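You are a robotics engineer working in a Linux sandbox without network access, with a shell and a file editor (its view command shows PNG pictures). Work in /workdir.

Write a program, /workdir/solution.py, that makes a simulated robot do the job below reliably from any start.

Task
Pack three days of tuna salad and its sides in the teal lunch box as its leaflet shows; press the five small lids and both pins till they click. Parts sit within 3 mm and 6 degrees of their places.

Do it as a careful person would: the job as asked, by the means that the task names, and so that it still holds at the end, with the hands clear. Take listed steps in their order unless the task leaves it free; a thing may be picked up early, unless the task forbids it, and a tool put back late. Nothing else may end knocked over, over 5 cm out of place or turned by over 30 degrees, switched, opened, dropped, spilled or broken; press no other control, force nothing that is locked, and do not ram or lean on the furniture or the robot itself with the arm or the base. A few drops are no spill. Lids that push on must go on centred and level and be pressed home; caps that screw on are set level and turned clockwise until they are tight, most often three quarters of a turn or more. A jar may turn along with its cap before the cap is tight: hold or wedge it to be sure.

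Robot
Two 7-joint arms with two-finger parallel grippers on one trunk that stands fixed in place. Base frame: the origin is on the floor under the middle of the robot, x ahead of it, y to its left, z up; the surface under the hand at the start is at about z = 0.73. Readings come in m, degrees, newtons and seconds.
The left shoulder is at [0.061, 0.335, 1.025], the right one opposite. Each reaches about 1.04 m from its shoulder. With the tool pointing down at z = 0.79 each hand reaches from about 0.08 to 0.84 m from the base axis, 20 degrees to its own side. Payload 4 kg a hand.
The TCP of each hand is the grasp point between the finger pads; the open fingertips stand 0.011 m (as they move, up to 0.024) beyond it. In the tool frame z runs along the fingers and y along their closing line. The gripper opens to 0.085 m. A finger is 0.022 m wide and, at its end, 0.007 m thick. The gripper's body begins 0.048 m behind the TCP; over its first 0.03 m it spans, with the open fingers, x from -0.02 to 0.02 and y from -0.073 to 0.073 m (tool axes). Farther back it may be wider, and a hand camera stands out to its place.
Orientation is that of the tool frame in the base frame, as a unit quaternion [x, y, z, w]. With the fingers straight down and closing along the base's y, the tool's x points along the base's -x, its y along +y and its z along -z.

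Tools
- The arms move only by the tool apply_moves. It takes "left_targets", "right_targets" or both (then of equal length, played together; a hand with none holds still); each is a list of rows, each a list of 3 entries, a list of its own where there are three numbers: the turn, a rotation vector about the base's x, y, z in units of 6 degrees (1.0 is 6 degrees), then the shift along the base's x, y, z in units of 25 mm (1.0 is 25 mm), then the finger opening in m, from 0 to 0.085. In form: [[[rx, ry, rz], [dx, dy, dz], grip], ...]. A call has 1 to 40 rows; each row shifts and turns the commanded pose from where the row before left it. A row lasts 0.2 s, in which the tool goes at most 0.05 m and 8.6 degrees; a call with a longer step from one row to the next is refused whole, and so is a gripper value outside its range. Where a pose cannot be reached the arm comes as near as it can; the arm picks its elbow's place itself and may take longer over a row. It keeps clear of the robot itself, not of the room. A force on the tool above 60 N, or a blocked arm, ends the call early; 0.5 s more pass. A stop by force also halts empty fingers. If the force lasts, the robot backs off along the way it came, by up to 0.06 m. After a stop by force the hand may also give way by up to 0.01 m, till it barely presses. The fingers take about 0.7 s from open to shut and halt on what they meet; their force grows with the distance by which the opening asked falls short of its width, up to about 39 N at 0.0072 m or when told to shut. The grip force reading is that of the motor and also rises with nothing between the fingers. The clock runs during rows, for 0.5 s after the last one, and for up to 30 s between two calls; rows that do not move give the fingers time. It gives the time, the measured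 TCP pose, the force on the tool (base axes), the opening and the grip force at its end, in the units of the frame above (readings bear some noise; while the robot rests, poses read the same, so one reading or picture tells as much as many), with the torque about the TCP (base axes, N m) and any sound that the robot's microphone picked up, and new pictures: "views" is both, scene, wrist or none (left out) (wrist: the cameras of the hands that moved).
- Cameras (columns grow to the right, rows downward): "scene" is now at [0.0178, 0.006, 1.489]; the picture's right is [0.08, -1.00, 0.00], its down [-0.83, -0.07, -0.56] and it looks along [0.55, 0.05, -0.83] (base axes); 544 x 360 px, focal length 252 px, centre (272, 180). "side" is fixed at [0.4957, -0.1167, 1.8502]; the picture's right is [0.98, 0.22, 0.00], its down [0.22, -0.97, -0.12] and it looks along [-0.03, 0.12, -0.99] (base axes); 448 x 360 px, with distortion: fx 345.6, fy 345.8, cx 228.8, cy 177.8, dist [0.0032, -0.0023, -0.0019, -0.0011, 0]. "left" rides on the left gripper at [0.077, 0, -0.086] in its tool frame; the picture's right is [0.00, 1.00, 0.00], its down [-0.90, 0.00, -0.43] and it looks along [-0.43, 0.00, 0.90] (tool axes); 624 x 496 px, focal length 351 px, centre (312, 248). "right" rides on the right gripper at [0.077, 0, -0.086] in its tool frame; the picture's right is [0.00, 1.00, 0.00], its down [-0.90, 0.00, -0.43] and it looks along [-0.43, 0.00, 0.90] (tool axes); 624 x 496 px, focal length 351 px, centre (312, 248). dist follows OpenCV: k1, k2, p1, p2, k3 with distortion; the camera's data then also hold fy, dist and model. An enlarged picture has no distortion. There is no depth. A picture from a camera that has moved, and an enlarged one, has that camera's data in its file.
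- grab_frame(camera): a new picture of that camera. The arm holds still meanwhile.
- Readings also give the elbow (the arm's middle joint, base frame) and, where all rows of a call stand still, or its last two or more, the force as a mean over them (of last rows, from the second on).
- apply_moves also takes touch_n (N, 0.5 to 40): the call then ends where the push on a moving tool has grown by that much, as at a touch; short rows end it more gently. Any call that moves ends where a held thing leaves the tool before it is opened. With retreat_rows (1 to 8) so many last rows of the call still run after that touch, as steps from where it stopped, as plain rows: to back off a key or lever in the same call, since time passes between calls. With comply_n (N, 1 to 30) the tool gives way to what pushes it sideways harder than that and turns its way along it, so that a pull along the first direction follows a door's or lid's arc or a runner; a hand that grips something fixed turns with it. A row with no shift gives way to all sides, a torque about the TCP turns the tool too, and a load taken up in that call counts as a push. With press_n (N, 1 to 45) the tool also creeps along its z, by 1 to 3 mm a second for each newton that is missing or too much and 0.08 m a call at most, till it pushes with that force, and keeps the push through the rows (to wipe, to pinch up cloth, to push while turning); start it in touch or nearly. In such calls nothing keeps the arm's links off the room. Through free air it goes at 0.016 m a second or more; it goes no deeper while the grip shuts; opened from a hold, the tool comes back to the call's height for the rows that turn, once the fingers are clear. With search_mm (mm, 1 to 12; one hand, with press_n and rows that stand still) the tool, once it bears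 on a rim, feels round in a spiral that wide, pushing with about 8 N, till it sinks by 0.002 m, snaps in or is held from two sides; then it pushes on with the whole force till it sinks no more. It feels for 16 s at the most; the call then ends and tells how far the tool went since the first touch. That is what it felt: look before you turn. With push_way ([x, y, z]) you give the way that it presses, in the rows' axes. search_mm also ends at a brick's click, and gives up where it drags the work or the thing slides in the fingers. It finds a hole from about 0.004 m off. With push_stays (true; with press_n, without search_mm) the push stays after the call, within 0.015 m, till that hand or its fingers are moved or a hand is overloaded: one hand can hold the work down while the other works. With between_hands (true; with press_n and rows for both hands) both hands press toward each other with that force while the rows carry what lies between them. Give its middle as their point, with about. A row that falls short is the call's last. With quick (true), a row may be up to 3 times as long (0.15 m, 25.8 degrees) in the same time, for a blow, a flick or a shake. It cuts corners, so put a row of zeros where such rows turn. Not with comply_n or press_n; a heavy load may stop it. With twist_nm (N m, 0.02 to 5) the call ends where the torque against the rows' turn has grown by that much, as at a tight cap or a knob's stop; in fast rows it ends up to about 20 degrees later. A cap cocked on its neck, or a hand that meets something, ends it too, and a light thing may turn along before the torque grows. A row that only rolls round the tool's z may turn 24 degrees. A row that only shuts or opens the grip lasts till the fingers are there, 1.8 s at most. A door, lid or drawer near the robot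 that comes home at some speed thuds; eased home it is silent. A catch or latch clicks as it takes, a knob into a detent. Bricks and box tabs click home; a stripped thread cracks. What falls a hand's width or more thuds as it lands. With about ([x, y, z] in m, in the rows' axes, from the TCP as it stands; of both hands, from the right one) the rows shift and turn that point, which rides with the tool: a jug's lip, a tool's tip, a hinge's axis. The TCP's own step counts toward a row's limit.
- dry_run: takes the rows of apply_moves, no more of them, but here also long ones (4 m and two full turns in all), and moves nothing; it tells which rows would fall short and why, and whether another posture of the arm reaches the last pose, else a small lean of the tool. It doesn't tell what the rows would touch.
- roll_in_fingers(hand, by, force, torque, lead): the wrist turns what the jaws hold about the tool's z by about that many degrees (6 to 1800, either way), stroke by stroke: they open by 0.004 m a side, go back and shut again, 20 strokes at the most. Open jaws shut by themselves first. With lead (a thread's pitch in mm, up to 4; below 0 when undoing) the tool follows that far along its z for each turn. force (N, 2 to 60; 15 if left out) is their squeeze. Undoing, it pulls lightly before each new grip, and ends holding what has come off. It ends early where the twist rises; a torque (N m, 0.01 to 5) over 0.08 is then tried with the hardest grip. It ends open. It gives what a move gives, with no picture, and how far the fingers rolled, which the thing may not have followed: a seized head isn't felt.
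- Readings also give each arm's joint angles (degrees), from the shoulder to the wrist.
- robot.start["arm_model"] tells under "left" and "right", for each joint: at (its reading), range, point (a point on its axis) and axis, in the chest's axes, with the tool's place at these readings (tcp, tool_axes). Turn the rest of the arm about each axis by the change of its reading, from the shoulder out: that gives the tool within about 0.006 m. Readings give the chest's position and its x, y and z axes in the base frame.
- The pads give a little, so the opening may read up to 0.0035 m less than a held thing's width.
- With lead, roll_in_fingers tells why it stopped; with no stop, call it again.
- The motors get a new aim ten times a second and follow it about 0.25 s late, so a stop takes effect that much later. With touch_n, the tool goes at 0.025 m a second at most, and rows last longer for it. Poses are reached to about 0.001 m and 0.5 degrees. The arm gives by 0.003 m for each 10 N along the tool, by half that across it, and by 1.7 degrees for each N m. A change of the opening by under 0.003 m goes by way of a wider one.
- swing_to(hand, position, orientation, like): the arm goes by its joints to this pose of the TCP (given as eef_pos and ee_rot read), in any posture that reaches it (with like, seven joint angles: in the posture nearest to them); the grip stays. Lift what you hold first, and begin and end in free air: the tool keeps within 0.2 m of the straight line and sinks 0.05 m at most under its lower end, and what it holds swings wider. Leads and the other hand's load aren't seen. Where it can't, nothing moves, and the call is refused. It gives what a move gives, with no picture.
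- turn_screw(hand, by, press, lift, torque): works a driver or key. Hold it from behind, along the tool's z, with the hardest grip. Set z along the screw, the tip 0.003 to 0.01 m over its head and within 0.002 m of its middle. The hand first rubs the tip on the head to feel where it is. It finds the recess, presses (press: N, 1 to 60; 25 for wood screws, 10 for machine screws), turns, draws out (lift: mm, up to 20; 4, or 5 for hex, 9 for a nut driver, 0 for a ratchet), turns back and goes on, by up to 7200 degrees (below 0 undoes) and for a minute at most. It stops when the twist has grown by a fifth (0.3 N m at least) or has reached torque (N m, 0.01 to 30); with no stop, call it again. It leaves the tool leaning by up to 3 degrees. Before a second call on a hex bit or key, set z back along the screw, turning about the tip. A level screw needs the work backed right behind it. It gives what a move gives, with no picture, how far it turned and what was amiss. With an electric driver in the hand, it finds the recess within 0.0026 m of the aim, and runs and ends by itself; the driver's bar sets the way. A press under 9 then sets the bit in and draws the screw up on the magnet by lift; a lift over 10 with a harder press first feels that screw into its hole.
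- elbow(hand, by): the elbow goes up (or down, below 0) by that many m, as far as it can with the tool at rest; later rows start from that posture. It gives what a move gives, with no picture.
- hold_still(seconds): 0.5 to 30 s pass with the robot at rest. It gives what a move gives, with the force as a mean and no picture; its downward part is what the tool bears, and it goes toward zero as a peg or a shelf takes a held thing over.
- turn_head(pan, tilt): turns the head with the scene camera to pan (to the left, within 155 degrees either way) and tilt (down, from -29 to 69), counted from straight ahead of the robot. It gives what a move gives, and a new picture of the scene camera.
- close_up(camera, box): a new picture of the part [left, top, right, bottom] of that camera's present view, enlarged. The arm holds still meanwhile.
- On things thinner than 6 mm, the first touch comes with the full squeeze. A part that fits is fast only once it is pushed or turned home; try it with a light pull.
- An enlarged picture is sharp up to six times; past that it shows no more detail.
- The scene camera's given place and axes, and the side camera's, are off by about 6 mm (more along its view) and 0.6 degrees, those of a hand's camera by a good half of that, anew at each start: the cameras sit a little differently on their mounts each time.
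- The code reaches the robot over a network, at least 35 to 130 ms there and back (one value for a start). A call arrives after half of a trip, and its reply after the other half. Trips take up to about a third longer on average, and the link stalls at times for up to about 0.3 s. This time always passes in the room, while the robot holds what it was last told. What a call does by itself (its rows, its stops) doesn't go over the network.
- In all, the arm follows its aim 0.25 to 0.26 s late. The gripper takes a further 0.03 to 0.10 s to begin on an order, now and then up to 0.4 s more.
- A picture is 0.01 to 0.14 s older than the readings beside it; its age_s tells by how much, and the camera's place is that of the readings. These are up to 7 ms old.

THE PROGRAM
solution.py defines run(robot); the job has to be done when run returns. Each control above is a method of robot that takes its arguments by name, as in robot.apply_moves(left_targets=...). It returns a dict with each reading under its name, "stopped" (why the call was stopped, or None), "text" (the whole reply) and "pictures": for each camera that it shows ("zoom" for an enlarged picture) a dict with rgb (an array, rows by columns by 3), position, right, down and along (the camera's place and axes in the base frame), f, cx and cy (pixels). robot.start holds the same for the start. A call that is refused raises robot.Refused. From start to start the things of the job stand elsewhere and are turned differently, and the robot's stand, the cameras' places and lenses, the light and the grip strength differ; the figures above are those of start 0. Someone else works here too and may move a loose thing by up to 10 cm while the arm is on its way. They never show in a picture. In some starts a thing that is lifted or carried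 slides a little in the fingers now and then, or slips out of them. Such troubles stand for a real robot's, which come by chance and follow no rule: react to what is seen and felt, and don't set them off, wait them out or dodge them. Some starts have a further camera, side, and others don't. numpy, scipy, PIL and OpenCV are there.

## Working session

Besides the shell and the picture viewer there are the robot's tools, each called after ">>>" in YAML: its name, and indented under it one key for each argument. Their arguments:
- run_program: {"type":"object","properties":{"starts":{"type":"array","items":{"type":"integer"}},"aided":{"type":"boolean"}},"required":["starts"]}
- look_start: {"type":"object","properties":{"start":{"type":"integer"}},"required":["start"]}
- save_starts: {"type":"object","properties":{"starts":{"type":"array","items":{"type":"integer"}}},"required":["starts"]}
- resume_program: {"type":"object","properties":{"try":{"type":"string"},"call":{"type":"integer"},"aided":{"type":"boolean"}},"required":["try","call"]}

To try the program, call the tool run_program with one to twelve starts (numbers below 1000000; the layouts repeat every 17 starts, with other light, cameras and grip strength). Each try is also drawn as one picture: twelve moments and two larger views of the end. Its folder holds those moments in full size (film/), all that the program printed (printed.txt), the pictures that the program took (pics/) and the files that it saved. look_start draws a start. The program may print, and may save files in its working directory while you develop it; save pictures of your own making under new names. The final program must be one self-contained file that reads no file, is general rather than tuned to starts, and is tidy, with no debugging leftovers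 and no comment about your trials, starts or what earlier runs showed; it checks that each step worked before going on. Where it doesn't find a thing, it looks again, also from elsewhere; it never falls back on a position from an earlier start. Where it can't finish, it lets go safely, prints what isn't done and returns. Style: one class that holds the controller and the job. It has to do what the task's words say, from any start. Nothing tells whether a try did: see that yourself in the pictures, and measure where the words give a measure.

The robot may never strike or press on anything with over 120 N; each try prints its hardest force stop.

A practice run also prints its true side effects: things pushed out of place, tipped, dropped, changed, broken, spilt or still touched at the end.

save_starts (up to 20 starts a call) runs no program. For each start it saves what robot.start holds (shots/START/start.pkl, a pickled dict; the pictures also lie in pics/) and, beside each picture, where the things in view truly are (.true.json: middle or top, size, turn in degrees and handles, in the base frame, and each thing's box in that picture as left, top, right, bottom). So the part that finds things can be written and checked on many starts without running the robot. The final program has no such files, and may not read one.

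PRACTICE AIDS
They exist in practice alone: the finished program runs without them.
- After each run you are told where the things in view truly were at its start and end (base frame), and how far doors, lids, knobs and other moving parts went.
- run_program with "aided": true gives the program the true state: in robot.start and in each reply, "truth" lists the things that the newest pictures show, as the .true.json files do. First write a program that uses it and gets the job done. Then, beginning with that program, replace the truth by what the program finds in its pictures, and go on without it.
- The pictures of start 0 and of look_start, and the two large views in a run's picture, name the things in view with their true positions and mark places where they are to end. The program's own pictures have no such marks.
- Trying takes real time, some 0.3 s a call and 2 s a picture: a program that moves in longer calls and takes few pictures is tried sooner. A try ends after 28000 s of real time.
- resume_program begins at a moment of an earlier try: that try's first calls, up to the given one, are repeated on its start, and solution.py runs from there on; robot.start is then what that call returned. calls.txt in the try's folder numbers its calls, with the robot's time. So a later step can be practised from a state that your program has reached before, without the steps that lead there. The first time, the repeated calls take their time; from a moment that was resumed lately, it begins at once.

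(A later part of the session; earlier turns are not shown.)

View /tmp/a.png

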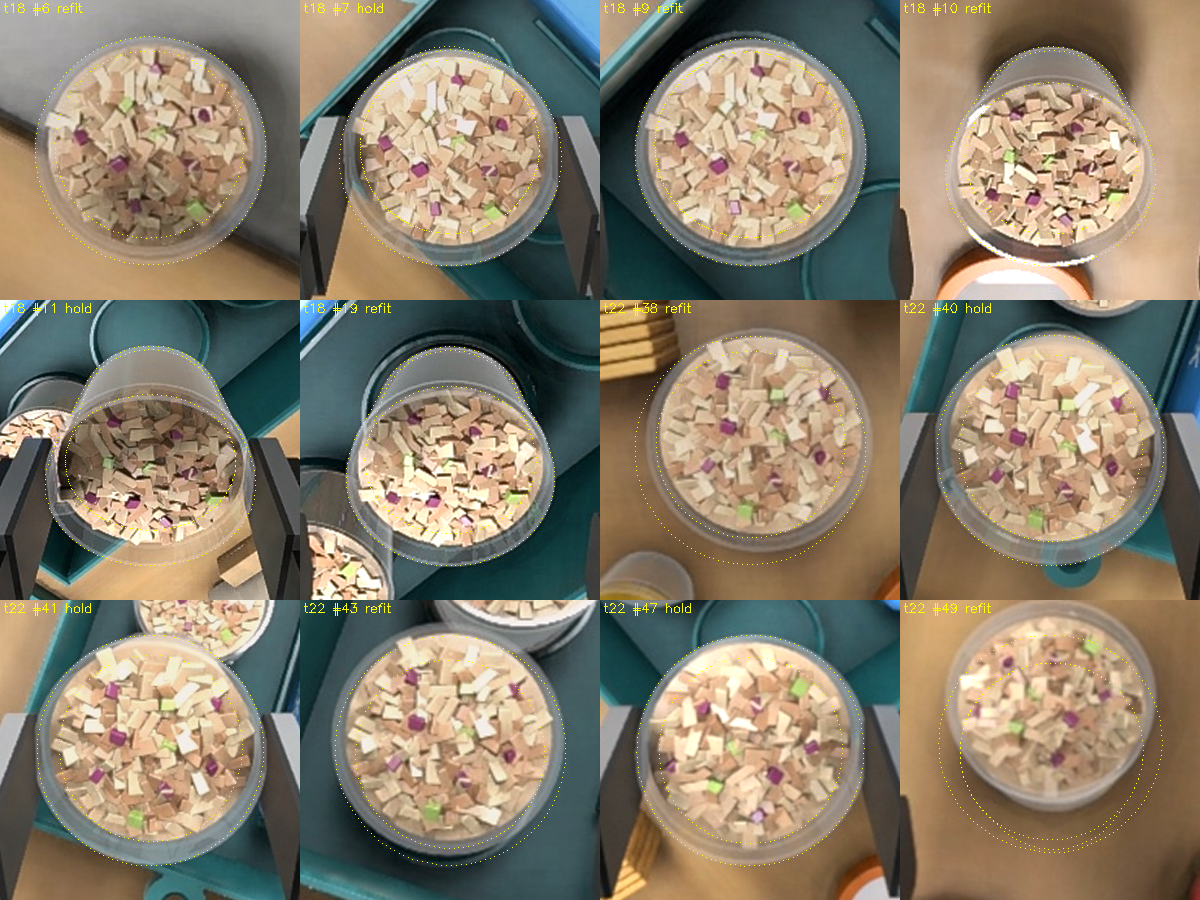

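```bash
cd /workdir; ls; ls dev; wc -l dev/p*.py; cat dev/mk.sh
```

```text
dev
pics
runs
shots
solution.py
start0
base.py
build_views.py
cache.py
cal.pkl
cal.py
cal2.pkl
collect.py
data.py
debug.py
e1.py
fit.py
lg
mk.sh
mont.py
motion.py
p1_shapes.py
p2_vision.py
p3_job.py
show.py
t1.py
t2.py
t3.py
t4.py
t5.py
t6.py
t7.py
t8.py
tt.py
vis.py
  365 dev/p1_shapes.py
  266 dev/p2_vision.py
  481 dev/p3_job.py
 1112 total
#!/bin/bash
# mk.sh [debug files...]  -> /workdir/solution.py
cd /workdir/dev; cat p1_shapes.py p2_vision.py p3_job.py "$@" > ../solution.py; python3 -m pyflakes ../solution.py 2>/dev/null; python3 -c "import ast;ast.parse(open('/workdir/solution.py').read())"
```

```bash
cd /workdir; cat dev/p1_shapes.py
```

```text
"""Packs the tuna salad lunch box, step by step as its leaflet shows.

The hand cameras survey the table and are calibrated on the way. Each part is found by its colours, measured by
fitting its outline, and looked at again before it is gripped, while it is held and after it is put down.
Poses are 4 x 4 matrices in metres; the parts' own measures are given in millimetres.
"""
from itertools import combinations, islice
from types import SimpleNamespace

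import cv2
import numpy as np
from numpy.linalg import inv, norm
from scipy.optimize import least_squares
from scipy.spatial.transform import Rotation

MM = 0.001
UP = np.array([0.0, 0.0, 1.0])


# ---------------------------------------------------------------------------------------------------- geometry

def turn(axis, degrees):
    return Rotation.from_euler(axis, degrees, degrees=True).as_matrix()


def frame(place=(0, 0, 0), axes=np.eye(3)):
    pose = np.eye(4)
    pose[:3, :3], pose[:3, 3] = axes, place
    return pose


def nudge(six):
    return frame(six[:3], Rotation.from_rotvec(six[3:]).as_matrix())


def carry(pose, points):
    return points @ pose[:3, :3].T + pose[:3, 3]


def raised(pose, by):
    return frame(UP * by) @ pose


def apart(one, other):
    """The distance and the angle in degrees between two poses."""
    return norm(one[:3, 3] - other[:3, 3]), np.degrees(Rotation.from_matrix(one[:3, :3] @ other[:3, :3].T).magnitude())


def angle_between(one, other):
    return np.degrees(np.arctan2(norm(np.cross(one, other)), np.dot(one, other)))


def tilt(pose):
    return angle_between(pose[:3, 2], UP)


def block(xs, ys, zs):
    """The corners of a block."""
    return np.array([[x, y, z] for x in xs for y in ys for z in zs]) * MM


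def outline(z, half_x, half_y=None, radius=0.2, at=(0, 0)):
    """The corners of a level rectangle with rounded corners, or of a circle if only one half size is given."""
    if half_y is None:
        half_y = radius = half_x
    angle = np.radians(np.arange(3.75, 360, 7.5))
    ring = np.column_stack([np.cos(angle), np.sin(angle)])
    flat = np.sign(ring) * (np.array([half_x, half_y]) - radius) + ring * radius + at
    return np.column_stack([flat, np.full(len(flat), z)]) * MM


def evenly(corners, count):
    """Evenly spaced points around a closed polygon, and the side on which each lies."""
    loop = np.vstack([corners, corners[:1]])
    along = np.r_[0, np.cumsum(norm(np.diff(loop, axis=0), axis=1))]
    at = (np.arange(count(along[-1])) + 0.5) * along[-1] / count(along[-1])
    return np.column_stack([np.interp(at, along, column) for column in loop.T]), np.searchsorted(along, at) - 1


def dots(*measures, **more):
    """Points every 2.5 mm around an outline."""
    return evenly(outline(*measures, **more), lambda length: int(length / 0.0025) + 4)[0]


def slab(bottom, top, half_x, half_y, edge):
    """The corners of a block with rounded edges, or of such a cylinder if half_y is None."""
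    levels = [(bottom, edge), (bottom + 0.3 * edge, 0.3 * edge), (bottom + edge, 0),
              (top - edge, 0), (top - 0.3 * edge, 0.3 * edge), (top, edge)]
    return np.vstack([outline(z, half_x - inset, half_y and half_y - inset, edge - inset + 0.05)
                      for z, inset in levels])


# ------------------------------------------------------------------------------------------------------- parts

# Bounds of hue, saturation, brightness and grain, in pictures balanced on the grey strips of the fingers.
COLOURS = {
    "teal": ((172, 0.20, 0.10, 0), (197, 1, 2, 9)),
    "dark teal": ((172, 0.20, 0.05, 0), (197, 1, 0.5, 9)),
    "mint": ((115, 0.10, 0.30, 0), (160, 0.45, 2, 9)),
    "blue": ((200, 0.25, 0.35, 0), (222, 1, 2, 9)),
    "white": ((0, 0, 0.75, 0), (360, 0.16, 2, 9)),
    "grey": ((0, 0, 0.35, 0), (360, 0.16, 2, 9)),
    "black": ((0, 0, 0, 0), (360, 0.35, 0.3, 9)),
    "wood": ((26, 0.28, 0.25, 0), (39, 0.62, 1.1, 9)),
    "cracker": ((28, 0.35, 0.50, 0), (45, 0.9, 2, 9)),
    "orange": ((15, 0.35, 0.65, 0), (29, 1, 2, 9)),
    "red": ((-14, 0.25, 0.45, 0), (10, 1, 2, 9)),
    "tuna": ((5, 0.15, 0.40, 0.35), (50, 0.45, 2, 9)),
    "mustard": ((38, 0.30, 0.55, 0), (56, 1, 2, 9)),
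    "mayonnaise": ((42, 0.04, 0.75, 0), (75, 0.30, 2, 9)),
    "celery": ((68, 0.17, 0.35, 0), (100, 0.8, 2, 9)),
    "onion": ((-55, 0.12, 0.30, 0), (-20, 0.8, 2, 9)),
}
# How the colour differs inside an edge from outside it; with None any difference counts.
BLUER, LIGHTER, DARKER = (0, 0, 1), (0.33, 0.33, 0.33), (-0.33, -0.33, -0.33)


def kind(size, edges, marks, width, depth, count=1, hollow=False, grip_at=0, clicks=False, rolls=False, stands=True):
    """A kind of part. Its frame stands in the middle of its underside, with y along its length.

    size: half sizes and height, with None for the second half size of a round part. edges: convex pieces whose
    silhouettes show. marks: (colour, weight, points) that tell it from other things. It is gripped across x, where
    it is `width` thick and `grip_at` from its middle, with the fingertips `depth` under its top.
    """
    half_x, half_y, height = size
    body = [dots(z, half_x, half_y) for z in (0, height / 2, height)]
    if not hollow:
        body += [dots(height, half_x * share, half_y and half_y * share) for share in (0.3, 0.65)]
    radius = np.hypot(half_x, half_y or 0) * MM
    return SimpleNamespace(
        edges=edges, marks=marks, body=np.vstack(body), count=count, clicks=clicks, rolls=rolls, stands=stands,
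        hollow=hollow, round=half_y is None, radius=radius, large=radius > 0.1, height=height * MM,
        width=width * MM, depth=depth * MM, grip_at=grip_at * MM)


def cup(colour, rim, base, height, collar, filling, level, count=1):
    shell = np.vstack([outline(height, rim), outline(height - collar, rim), outline(0, base)])
    content = np.vstack([outline(level, filling), outline(1, base - 0.9)])
    disc = np.vstack([dots(level, filling * share) for share in (0.2, 0.45, 0.7)])
    return kind((rim, None, height), [(shell, BLUER), (outline(level, filling), None), (content, None)],
                [(colour, 1, disc), (colour, -1, dots(level, rim + 8))],
                width=2 * rim, depth=10, count=count, rolls=True)


def small_lid(colour, rim, window, count):
    marks = [(colour, 0.7, dots(9, (rim + window) / 2)), (colour, -0.5, dots(9, rim + 6)),
             ("grey", 0.3, dots(9, window - 5)), (colour, -0.5, dots(9, window - 5))]
    return kind((rim, None, 10), [(slab(0, 10, rim, None, 1.2), None), (outline(8.8, window), None)], marks,
                width=2 * rim, depth=7, count=count, clicks=True)


def ears(z, hole):
    return [(outline(z, radius, at=(0, y)), None) for y in (-EAR, EAR) for radius in (10.6, hole)]


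def tray(colour, height, hole, rings, ring, inside):
    edges = [(outline(height, 70.1, 100.0), None), (outline(height, 68.1, 98.0), None), *ears(height, hole)]
    edges += [(outline(10.3, ring, at=at), None) for at in rings]
    marks = [(colour, 0.5, dots(height, 68, 98)), (colour, -0.5, dots(height, 80, 110)), *inside]
    shape = kind((70, 100, height), edges, marks, width=2.7, depth=25, hollow=True, grip_at=69)
    shape.body = np.vstack([shape.body, dots(height, 68, 98), *[dots(height, 10.6, at=(0, y)) for y in (-EAR, EAR)]])
    return shape


def box_lid():
    edges = [(slab(0, 9.5, 73.8, 103.9, 0.3), None), (slab(14, 32, 6.9, 39.4, 1.3), None), *ears(13.5, 6.3)]
    marks = [("teal", 0.5, dots(12, 68, 98)), ("mint", 0.5, dots(31, 3, 35)), ("teal", -0.5, dots(12, 82, 112))]
    shape = kind((74, 104, 13), edges, marks, width=14.2, depth=15)
    shape.body, shape.height = np.vstack([shape.body, dots(32.5, 7, 39)]), 32.5 * MM
    return shape


def pin():
    edges = [(slab(60, 75, 8, None, 1.5), DARKER), (outline(75, 6.6), LIGHTER), (slab(0, 58, 3.5, None, 1), None)]
    marks = [("black", 1, np.vstack([dots(68, 2), dots(68, 4.5)])), ("black", -1, dots(68, 17)),
             ("black", -0.5, dots(35, 7))]
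    shape = kind((8, None, 75), edges, marks, width=15.9, depth=13, count=2, clicks=True, rolls=True, stands=False)
    shape.body = np.vstack([dots(60, 8), dots(75, 8), dots(75, 4), *[dots(z, 3.5) for z in range(0, 60, 10)]])
    return shape


EAR = 109.1
TUB_RINGS = [(-23.8, y) for y in (62.9, 0, -62.9)]
POT_RINGS = {"mustard": (-31, 66), "mayonnaise": (31, 66), "onion": (-31, -66), "celery": (31, -66)}
CRACKER_ENDS = np.vstack([dots(37, 10, 10, at=(0, y)) for y in (-33, 33)])
KINDS = {
    "box": tray("teal", 57.3, 5.1, TUB_RINGS, 26.2,
                [("dark teal", 0.5, dots(20, 35, 60)), ("mint", -1, dots(30, 3, 30))]),
    "tier": tray("mint", 46.5, 6.2, POT_RINGS.values(), 16.8, [("mint", 0.5, dots(20, 35, 60))]),
    "box lid": box_lid(),
    "ice pack": kind((12, 75, 43.5), [(slab(0, 43.5, 12, 74.7, 4.2), (-0.5, 0, 0.5))],
                     [("blue", 1, dots(42, 7, 69)), ("blue", -1, dots(42, 21, 85))], width=24, depth=18),
    "crackers": kind((16, 50, 37), [(slab(0, 37, 15.7, 49.7, 0.3), None), (outline(37, 16.1, 16), BLUER)],
                     [("white", 0.5, dots(37, 10, 10)), ("cracker", 0.5, CRACKER_ENDS), ("white", -0.5, CRACKER_ENDS),
                      ("white", -0.5, dots(37, 26, 26))], width=31.8, depth=10),
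    "divider": kind((1.5, 66.6, 38.5), [(outline(38.5, 1.5, 66.6), BLUER), (slab(0, 38.5, 1.5, 66.6, 0.1), None)],
                    [("white", 1, dots(38, 0.3, 64)), ("white", -1, dots(38, 10, 72))],
                    width=3, depth=14, count=2, stands=False),
    "pin": pin(),
    "orange lid": small_lid("orange", 29.5, 23.4, count=3),
    "red lid": small_lid("red", 20.6, 14.5, count=2),
    "tub": cup("tuna", 27, 23.3, 41, 4, 23.5, 31, count=3),
    **{name: cup(name, 17.8, 14.3, 34.5, 6.6, 15.9, 27.3) for name in ("onion", "celery", "mustard", "mayonnaise")},
}


def step(name, on, place, entry, yaw=0):
    """A step of the leaflet: a part goes to this place on another; its last `entry` mm are a close fit."""
    return SimpleNamespace(name=name, on=on, seat=frame(np.multiply(place, MM), turn("z", yaw)), entry=entry * MM)


STEPS = [
    step("ice pack", "box", (38, 0, 5), 9),
    *[step("tub", "box", (*ring, 5), 6) for ring in TUB_RINGS],
    *[step("orange lid", "tub", (0, 0, 35), 7) for _ in TUB_RINGS],
    step("tier", "box", (0, 0, 52), 7),
    *[step(name, "tier", (*POT_RINGS[name], 6), 5) for name in ("mustard", "mayonnaise")],
    *[step("red lid", name, (0, 0, 28.5), 7) for name in ("mustard", "mayonnaise")],
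    *[step(name, "tier", (*POT_RINGS[name], 6), 5) for name in ("onion", "celery")],
    *[step("divider", "tier", (0, y, 6), 41, yaw=90) for y in (33, -33)],
    step("crackers", "tier", (0, 0, 6), 5, yaw=90),
    step("box lid", "tier", (0, 0, 41), 7),
    *[step("pin", "box", (0, y, 46.5), 61) for y in (EAR, -EAR)],
]


def inside(thing, points, margin):
    """Which of the points lie in the block around a thing."""
    local = carry(inv(thing.pose), points)
    return np.all((local > thing.shape.body.min(axis=0) - margin) & (local < thing.shape.body.max(axis=0) + margin), -1)


def solid(thing):
    return carry(thing.pose, thing.shape.body)


def upper_middle(shape, pose):
    return frame(carry(pose, UP * 0.75 * shape.height))


def levelled(shape, pose, floors):
    """The pose stood upright, and on one of the floors, as far as it is within the error of measuring."""
    if tilt(pose) > (np.degrees(0.002 / max(shape.radius, shape.height)) if shape.stands else 6):
        return pose
    axes = turn("z", np.degrees(np.arctan2(pose[1, 0], pose[0, 0])))
    pose = upper_middle(shape, pose) @ frame(-UP * 0.75 * shape.height, axes)
    drop = min((floor - pose[2, 3] for floor in floors), key=abs, default=0)
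    return raised(pose, drop) if shape.stands and abs(drop) < 0.0025 else pose


def misfit(shape, pose, goal):
    """How far a part is from a goal: the distance of its middle, and its angle apart from its own symmetry."""
    distance = norm(carry(pose, UP * shape.height / 2) - carry(goal, UP * shape.height / 2))
    if shape.round:
        return distance, angle_between(pose[:3, 2], goal[:3, 2])
    return distance, min(apart(pose, goal @ frame(axes=turn("z", yaw)))[1] for yaw in (0, 180))


# ------------------------------------------------------------------------------------------------------- robot

HANDS = ("left", "right")
SHOULDERS = {"left": np.array([0.061, 0.335, 1.025]), "right": np.array([0.061, -0.335, 1.025])}
UPPER_ARM, FOREARM, WRIST = 0.42, 0.314, 0.31
WIDEST = 0.085
FLAT = np.diag([1.0, -1.0, -1.0])
MOUNT = frame((0.077, 0, -0.086), turn("y", -25.47) @ turn("z", 90))
FLOORS = (0.730, 0.742)
# Places, headings and pitches from which the right hand surveys its half of the table; the left hand mirrors them.
SURVEY = [(0.55, -0.45, -90, 0), (0.35, -0.35, -90, 15), (0.65, -0.30, 0, 15), (0.65, -0.05, 0, 15),
          (0.50, -0.30, 45, 0), (0.50, -0.25, 45, 30), (0.35, -0.10, 90, 15), (0.55, -0.05, 90, 30)]
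MIDLINE, SURVEY_HEIGHT = 0.075, 1.02


def tool_axes(heading, pitch=0.0):
    """Fingers down, the camera on the side that `heading` points to; pitch leans the fingertips that way."""
    return turn("z", heading) @ turn("y", -pitch) @ FLAT


def heading_and_lean(axes):
    x, y, z, w = Rotation.from_matrix(axes @ FLAT).as_quat()
    heading = (np.degrees(2 * np.arctan2(z, w)) + 180) % 360 - 180
    return heading, Rotation.from_matrix(turn("z", -heading) @ axes @ FLAT).as_rotvec()


def fingertip(opening):
    """How far the fingertips stand beyond the TCP."""
    return np.sqrt(0.05715 ** 2 - (0.0376 - (WIDEST - opening) / 2) ** 2) - 0.0322


def pad_edges(opening):
    """The grey strips and dark faces of the two pads, in the tool frame."""
    pieces, half = [], opening / MM / 2
    for side in (-1, 1):
        face = [side * half, side * (half + 1.7)]
        pieces.append((block([10.8], [face[1], side * (half + 6.9)], [-26, 8.8]), LIGHTER))
        pieces.append((np.vstack([block([-10.8, 10.8], face, [-26, 7.3]), block([-9.7, 9.7], face, [9.9]),
                                  block([-7.1, 7.1], face, [11])]), DARKER))
    return pieces


def hand_pieces(opening):
    """Convex pieces that cover what the hand's camera sees of the gripper, in the tool frame."""
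    half, tip = opening / MM / 2, fingertip(opening) / MM
    pieces = [block([-20, 20], [-40, 40], [-48, -80])]
    for side in (-1, 1):
        pieces.append(block([-12, 12], side * np.array([half - 0.5, half + 8]), [tip + 1, tip - 38]))
        pieces.append(block([-9, 9], side * np.array([half, half + 15]), [tip - 6, tip - 45]))
        pieces.append(np.vstack([block([-15, 15], side * np.array([half + 3, half + 20]), [tip - 36]),
                                 block([-20, 20], side * np.array([half - 2, half + 36]), [tip - 50]),
                                 block([-20, 20], side * np.array([15, 73]), [-65])]))
    return pieces


def hand_blocks(width, opening):
    """The gripper as it closes from `opening` to `width`: from x, to x, from y, to y (mirrored) and front z, in mm."""
    inner, half, tip = width / MM / 2, opening / MM / 2, fingertip(width) / MM
    return [(-11, 11, inner, half + 7, tip), (-8, 8, inner, half + 13.5, tip - 6.5),
            (-18, 18, inner, half + 33, tip - 40), (-20, 20, -73, 73, -48), (-40, 40, -45, 45, -72),
            (-55, 102, -45, 45, -85)]


def clearance(tool, blocks, points):
    """The least gap between the points and a gripper that comes in along its z.

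    A gap ahead of the fingers counts threefold, since touch guards that direction.
    """
    x, y, z = carry(inv(tool), points).T / MM
    return MM * min(np.max([x0 - x, x - x1, y0 - abs(y), abs(y) - y1, 3 * (z - front)], axis=0).min(initial=99)
                    for x0, x1, y0, y1, front in blocks)


def passing_height(here, there, riding, points):
    """The height at which the tool, with these points riding on it, gets over the points on its way."""
    way = (there - here)[:2, 3]
    share = np.clip((points[:, :2] - here[:2, 3]) @ way / (way @ way + 1e-9), 0, 1)
    aside = norm(points[:, :2] - here[:2, 3] - share[:, None] * way, axis=1)
    return 0.015 + max(points[aside < np.hypot(x, y) + 0.012, 2].max(initial=0) - z
                       for pose in (here, there) for x, y, z in riding @ pose[:3, :3].T)


def grips_on(shape, lying):
    """The tool's poses in a part's frame; a lying part also takes slanted grips that can stand it up."""
    grips = []
    for pitch in (0, 10, 20, 45, 60, -33, -45, 84, -84) if lying else (0, 10, 20):
        axes = tool_axes(90, pitch)
        spare = shape.clicks * 0.0055 * np.sin(np.radians(min(abs(pitch), 84 - abs(pitch))))
        for x in {shape.grip_at, -shape.grip_at}:
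            middle = np.array([x, 0, shape.height - shape.depth / 2])
            grips.append(frame(middle - axes[:, 2] * (fingertip(shape.width) - shape.depth / 2 + spare), axes))
    return grips


def strain(hand, tool):
    """How awkward a tool pose is for an arm with its elbow up: 0 is easy, 1 and more is out of reach."""
    line = tool[:3, 3] - WRIST * tool[:3, 2] - SHOULDERS[hand]
    span = norm(line)
    if not 0.28 < span < 0.725:
        return 1.0
    line, above = line / span, UP - line * line[2] / span ** 2
    ahead = (span ** 2 + FOREARM ** 2 - UPPER_ARM ** 2) / (2 * span)
    forearm = line * ahead - above / norm(above) * np.sqrt(FOREARM ** 2 - ahead ** 2)
    bend = angle_between(forearm, tool[:3, 2])
    roll = angle_between(forearm - tool[:3, 2] * (forearm @ tool[:3, 2]), tool[:3, 0])
    heading = abs(heading_and_lean(tool[:3, :3])[0])
    return max(0.0, (span - 0.685) / 0.04, (roll - 70) / 65, (heading - 140) / 25, (35 - bend) / 20, (bend - 95) / 15)
```

```bash
cd /workdir; cat dev/p2_vision.py
```

```text
# ------------------------------------------------------------------------------------------------------ vision

def project(view, points):
    seen = (points - view.pose[:3, 3]) @ view.pose[:3, :3]
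    return view.centre + view.f * seen[..., :2] / np.maximum(seen[..., 2:], 0.01)


def blot_out(view, pieces):
    """A copy of the view in which whatever lies behind these convex pieces counts as unseen."""
    clear = view.clear.copy()
    for points in pieces:
        cv2.fillConvexPoly(clear, cv2.convexHull(project(view, points).round().astype(np.int32)), 0)
    return SimpleNamespace(**{**vars(view), "clear": clear})


def colour_map(view, colour):
    """1 where the view shows that colour, else 0."""
    if not view.maps:
        grey = view.image.mean(axis=2)
        scale = view.f / 351
        coarse = cv2.GaussianBlur(grey, (0, 0), 2 * scale)
        grain = 10 * abs(cv2.GaussianBlur(grey, (0, 0), 0.7 * scale) - coarse) / (coarse + 10)
        hsv = cv2.cvtColor(cv2.GaussianBlur(view.image, (0, 0), 0.8) / 255, cv2.COLOR_RGB2HSV)
        view.maps["hsv"] = np.dstack([hsv, cv2.GaussianBlur(grain, (0, 0), 2 * scale)]).astype(np.float16)
    if colour not in view.maps:
        low, high = np.array(COLOURS[colour], np.float32)
        values = view.maps["hsv"].astype(np.float32)
        values[..., 0] = (values[..., 0] - low[0]) % 360 + low[0]
        view.maps[colour] = ((values >= low) & (values <= high)).all(axis=2).astype(np.uint8)
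    return view.maps[colour]


def likeness(views, shape, pose):
    """How well the colours in the views suit that part at that pose, up to 1."""
    total = 0.0
    for colour, weight, points in shape.marks:
        hits = seen = 0
        for view in views:
            at = project(view, carry(pose, points)).astype(np.float32)[None]
            clear = cv2.remap(view.clear, at, None, cv2.INTER_NEAREST)
            hits += np.count_nonzero(clear * cv2.remap(colour_map(view, colour), at, None, cv2.INTER_NEAREST))
            seen += np.count_nonzero(clear)
        total += weight * hits / (seen + 1.0)
    return total


def edge_profiles(view, points, contrast, pivot, step):
    """Edge strength across each stretch of a convex piece's silhouette, and how a move of the piece shifts it."""
    hull = points[cv2.convexHull(project(view, points).astype(np.float32), returnPoints=False)[:, 0]]
    spots, side = evenly(hull, lambda length: 4 * max(int(length / 0.004), 10))
    corners = project(view, hull)
    normal = (np.roll(corners, -1, axis=0) - corners)[side, ::-1] * [1, -1]
    normal /= norm(normal, axis=1, keepdims=True) + 1e-9
    at, depth = project(view, spots), np.maximum((spots - view.pose[:3, 3]) @ view.pose[:3, 2], 0.01)
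    pitch = max(0.6, step * view.f / depth.mean())
    grid = (at[:, None] + normal[:, None] * pitch * np.arange(-16.5, 17)[:, None]).astype(np.float32)
    seen = cv2.remap(view.clear, grid[:, 14:20].copy(), None, cv2.INTER_NEAREST).reshape(-1, 24).all(axis=1)
    colour = cv2.remap(view.image, grid, None, cv2.INTER_LINEAR, borderMode=cv2.BORDER_REPLICATE)
    colour = colour.reshape(-1, 4, 34, 3).mean(axis=1)
    drop = (colour[:, :-3] + colour[:, 1:-2] - colour[:, 2:-1] - colour[:, 3:]) / 2
    edge = norm(drop, axis=2) / 1.73 if contrast is None else np.maximum(drop @ np.float32(contrast), 0)
    slope = np.column_stack([normal * view.f, -np.sum(normal * (at - view.centre), axis=1)]) / depth[:, None]
    slope = slope @ view.pose[:3, :3].T / pitch
    lever = np.hstack([slope, np.cross(spots - pivot, slope)]).reshape(-1, 4, 6).mean(axis=1)
    return edge[seen], lever[seen]


def fit_edges(views, edges, pose, spread, about, steps=(0.8, 0.4, 0.25, 0.25)):
    """Moves a part till its silhouettes lie on the edges in the views; gives its pose and the share of them found.

    spread says how far it may be off, in mm and degrees, along and around the axes of the pose `about`.
    """
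    basis = np.kron(np.eye(2), about[:3, :3]) * np.r_[np.multiply(spread[:3], MM), np.radians(spread[3:])]
    pivot, total, chance = about[:3, 3].copy(), np.zeros(6), np.random.default_rng(0)
    for step in steps:
        found = [edge_profiles(view, carry(pose, points), contrast, pivot, step * MM)
                 for view in views for points, contrast in edges]
        if sum(len(edge) for edge, _ in found) < 12:
            return pose, 0.0
        edge, lever = np.vstack([edge for edge, _ in found]), np.vstack([lever for _, lever in found]) @ basis
        rows, before, middle, after = np.arange(len(edge)), edge[:, :-2], edge[:, 1:-1], edge[:, 2:]
        peak = (middle > before) & (middle >= after)
        place = np.arange(-14, 15) + peak * (after - before) / (2 * np.maximum(2 * middle - after - before, 1e-6))
        strength = (peak * middle ** 2 / (middle ** 2 + 16)).astype(np.float32)
        move = np.zeros(6)
        if step > 0.3:
            table = np.pad(cv2.GaussianBlur(strength, (0, 1), 1.2), ((0, 0), (1, 1)))
            reach = np.minimum(1, 4 / np.sqrt(np.mean(lever ** 2, axis=0) + 1e-9))
            for share in (1, 0.4):
                tries = move + np.vstack([np.zeros(6), chance.normal(size=(800, 6))]) * reach * share
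                columns = np.clip(np.float32(tries) @ np.float32(lever.T) + 15.5, 0, 30).astype(np.int32)
                move = tries[np.argmax(table[rows, columns].mean(axis=1) - 0.002 * np.sum((tries + total) ** 2, 1))]
        for tolerance in (2.5, 2.0, 1.5, 1.5):
            miss = place - (lever @ move)[:, None]
            weight = strength * np.exp(-0.5 * (miss / tolerance) ** 2)
            best = weight.argmax(axis=1)
            miss, weight = miss[rows, best], weight[rows, best]
            move = move + np.linalg.solve(lever.T @ (lever * weight[:, None]) / 4 + np.eye(6),
                                          lever.T @ (weight * miss) / 4 - total - move)
        total += move
        pose = frame(pivot) @ nudge(basis @ move) @ frame(-pivot) @ pose
        pivot += (basis @ move)[:3]
    return pose, float(weight.mean())


def cross_rays(one, pixels, other, other_pixels):
    """For matched pixels of two views: by how much their rays miss each other, where, and the size of a pixel there."""
    rays = [np.column_stack([(at - view.centre) / view.f, np.ones(len(at))]) @ view.pose[:3, :3].T
            for view, at in ((one, pixels), (other, other_pixels))]
    base, normal = other.pose[:3, 3] - one.pose[:3, 3], np.cross(*rays)
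    size = np.sum(normal ** 2, axis=1) + 1e-12
    far, other_far = (np.sum(np.cross(base, ray) * normal, axis=1) / size for ray in rays[::-1])
    return (normal @ base / np.sqrt(size), one.pose[:3, 3] + rays[0] * far[:, None],
            np.hypot(far / one.f, other_far / other.f))


def match_features(views):
    sift = cv2.SIFT_create(contrastThreshold=0.012, enable_precise_upscale=True)
    features = []
    for view in views:
        keys, looks = sift.detectAndCompute(cv2.cvtColor(view.rgb, cv2.COLOR_RGB2GRAY),
                                            cv2.erode(view.clear, np.ones((41, 41))))
        small = [index for index, key in enumerate(keys) if key.size < 14]
        if len(small) > 2:
            features.append((view, np.array([keys[index].pt for index in small]), looks[small]))
    matches = []
    for (one, pixels, looks), (other, other_pixels, other_looks) in combinations(features, 2):
        pairs = [(best.queryIdx, best.trainIdx) for best, second in cv2.BFMatcher().knnMatch(looks, other_looks, k=2)
                 if best.distance < 0.75 * second.distance]
        if pairs:
            here, there = pixels[[pair[0] for pair in pairs]], other_pixels[[pair[1] for pair in pairs]]
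            miss, spot, _ = cross_rays(one, here, other, there)
            good = (abs(miss) < 0.01) & (spot[:, 2] > 0.65) & (spot[:, 2] < 1.0)
            if good.sum() > 2:
                matches.append((one, here[good], other, there[good]))
    return matches


def grid_over(middle, half, cell=0.002):
    return SimpleNamespace(corner=np.subtract(middle[:2], half), cell=cell,
                           size=tuple(int(2 * side / cell) for side in np.broadcast_to(half, 2)))


def paint(mask, grid, points, value):
    """Fills the cells under the convex hull of the points."""
    cells = np.int32((points[:, :2] - grid.corner) / grid.cell)[:, ::-1].copy()
    cv2.fillConvexPoly(mask, cv2.convexHull(cells), value)


def cell_places(grid, chosen, z):
    return np.column_stack([grid.corner + grid.cell * np.argwhere(chosen), np.broadcast_to(z, grid.size)[chosen]])


def flatten(view, image, grid, z):
    """The image as it would lie on the level plane at height z, cell by cell of the grid."""
    axes = view.pose[:3, :3].T
    lens = np.array([[view.f, 0, view.centre[0]], [0, view.f, view.centre[1]], [0, 0, 1]])
    plane = np.column_stack([axes[:, 1] * grid.cell, axes[:, 0] * grid.cell,
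                             axes @ (np.r_[grid.corner, z] - view.pose[:3, 3])])
    return cv2.warpPerspective(image, lens @ plane, grid.size[::-1], flags=cv2.INTER_LINEAR | cv2.WARP_INVERSE_MAP)


def colour_layer(views, colour, grid, z):
    """For each cell at height z, the share of the views that show that colour there."""
    both = sum(flatten(view, np.float32(np.dstack([colour_map(view, colour) * view.clear, view.clear])), grid, z)
               for view in views)
    return both[..., 0] / (both[..., 1] + 0.4)


def colour_peaks(views, shape, grid, floors):
    """Upright poses on these floor heights at which the colours suit the part, best first."""
    layers, reach = {}, int((shape.radius + 0.02) / grid.cell)
    best, best_yaw, best_floor = (np.zeros(grid.size, np.float32) for _ in range(3))
    for yaw in [0] if shape.round else np.arange(-90, 90, 3 if shape.width < 0.005 else 6):
        for floor in floors:
            score = 0
            for colour, weight, points in shape.marks:
                layer = colour, round(floor + points[0, 2], 3)
                if layer not in layers:
                    layers[layer] = colour_layer(views, colour, grid, layer[1])
                kernel = np.zeros((2 * reach + 1, 2 * reach + 1), np.float32)
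                cells = np.rint((points @ turn("z", yaw).T)[:, :2] / grid.cell).astype(int) + reach
                np.add.at(kernel, tuple(cells.T), weight / len(points))
                score = score + cv2.filter2D(layers[layer], -1, kernel, borderType=cv2.BORDER_CONSTANT)
            best_yaw[score > best], best_floor[score > best] = yaw, floor
            best = np.maximum(best, score)
    while best.max() > 0.15:
        cell = np.unravel_index(best.argmax(), best.shape)
        pose = frame([*(grid.corner + grid.cell * np.array(cell)), best_floor[cell]], turn("z", best_yaw[cell]))
        yield pose
        paint(best, grid, carry(pose, shape.body + np.sign(shape.body) * 0.012), 0)


def laid_down(shape, place, heading):
    """The pose of a part that lies on its side over `place`, with its top toward `heading`."""
    return (frame(place + UP * 0.9 * shape.radius, turn("z", heading) @ turn("y", 84))
            @ frame((0, 0, -0.45 * shape.height)))


def measure(views, shape, rough, floors):
    """The pose of a part whose colours show around `rough`, standing or lying, and how sure that is, up to 1."""
    middle = upper_middle(shape, rough)
    views = [view for view in views if np.all(abs(project(view, middle[:3, 3]) - view.centre) < 1.1 * view.f)]
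    guesses = [raised(rough, floor - rough[2, 3]) @ frame(axes=turn("z", yaw))
               for floor in floors if abs(floor - rough[2, 3]) < 0.015 for yaw in (0, 180)[:1 + shape.hollow]]
    spread = (4, 4, 4, 10, 10, 0) if shape.round else (4, 4, 4, 2, 2, 3)
    fits = [fit_edges(views, shape.edges, pose, spread, upper_middle(shape, pose)) for pose in guesses]
    if shape.rolls and max(sure for _, sure in fits) < 0.7:
        lying = [laid_down(shape, rough[:3, 3], heading) for heading in range(0, 360, 30)]
        lying = [fit_edges(views, shape.edges, pose, (5, 5, 4, 3, 3, 12), middle, (0.8, 0.5)) for pose in lying]
        pose = max(lying, key=lambda fit: fit[1])[0]
        fits.append(fit_edges(views, shape.edges, pose, (2, 2, 2, 3, 3, 4), middle, (0.4, 0.25, 0.25)))
    return max(fits, key=lambda fit: fit[1])


def calibrate(views):
    """For each hand, how its camera truly sits on the mount and the gains that balance its colours.

    Matched features must lie on rays that meet, and the finger pads must show where the gripper has them.
    """
    matches, pads, gains = match_features(views), {}, {}

    def errors(guess, scale):
        mounts = dict(zip(HANDS, map(nudge, guess.reshape(2, 6))))
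        for view in views:
            view.pose = view.tool @ MOUNT @ mounts[view.hand]
        misses = np.concatenate([miss / pixel for miss, _, pixel in (cross_rays(*match) for match in matches)])
        return np.concatenate([2 * scale * np.sign(misses) * np.sqrt(np.log1p((misses / scale) ** 2)),
                               guess * np.tile(np.repeat([250, 150], 3), 2),
                               *[carry(MOUNT @ mounts[hand], place) / 0.0001 for hand, place in pads.items()]])

    guess = least_squares(errors, np.zeros(12), x_scale=1e-3, args=[1.5]).x
    for hand, mount in zip(HANDS, guess.reshape(2, 6)):
        own = [view for view in views if view.hand == hand]
        mean = SimpleNamespace(image=np.float32(np.mean([view.rgb for view in own], axis=0)), f=own[0].f,
                               centre=own[0].centre, clear=np.ones_like(own[0].clear), pose=MOUNT @ nudge(mount))
        pose = fit_edges([mean], pad_edges(own[0].opening), np.eye(4), (3, 3, 4, 0.2, 0.2, 0.2), np.eye(4),
                         (0.6, 0.31, 0.15, 0.15))[0]
        pads[hand] = (inv(mean.pose) @ pose)[:3, 3]
        columns, rows = np.rint(project(mean, carry(pose, block([10.8], [-47, 47], range(-20, 1, 5))))).astype(int).T
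        gains[hand] = np.float32(128 / mean.image[rows, columns].mean(axis=0))
    guess = least_squares(errors, guess, x_scale=1e-3, args=[0.4]).x
    return dict(zip(HANDS, map(nudge, guess.reshape(2, 6)))), gains


def relief(views, grid, heights):
    """Points at which the fine detail of at least three views agrees: the edges of whatever stands on the table."""
    details = []
    for view in views:
        light = np.log(view.image.mean(axis=2) + 15)
        detail = cv2.GaussianBlur(light, (0, 0), 1) - cv2.GaussianBlur(light, (0, 0), 3)
        detail /= np.sqrt(cv2.GaussianBlur(detail ** 2, (0, 0), 3) + 0.012 ** 2)
        clear = cv2.erode(view.clear, np.ones((9, 9)))
        details.append(np.float32(np.dstack([detail * clear, clear])))
    best, top = np.zeros(grid.size, np.float32), np.zeros(grid.size)
    for z in heights:
        total = squares = count = 0
        for view, detail in zip(views, details):
            flat, seen = cv2.split(flatten(view, detail, grid, z))
            total, squares, count = total + flat, squares + flat * flat, count + seen
        agreement = cv2.blur((total * total - squares) / (count * (count - 1) + 2), (5, 5)) * (count > 2.5)
        top[agreement > best] = z
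        best = np.maximum(best, agreement)
    return cell_places(grid, best > 0.4, top)
```

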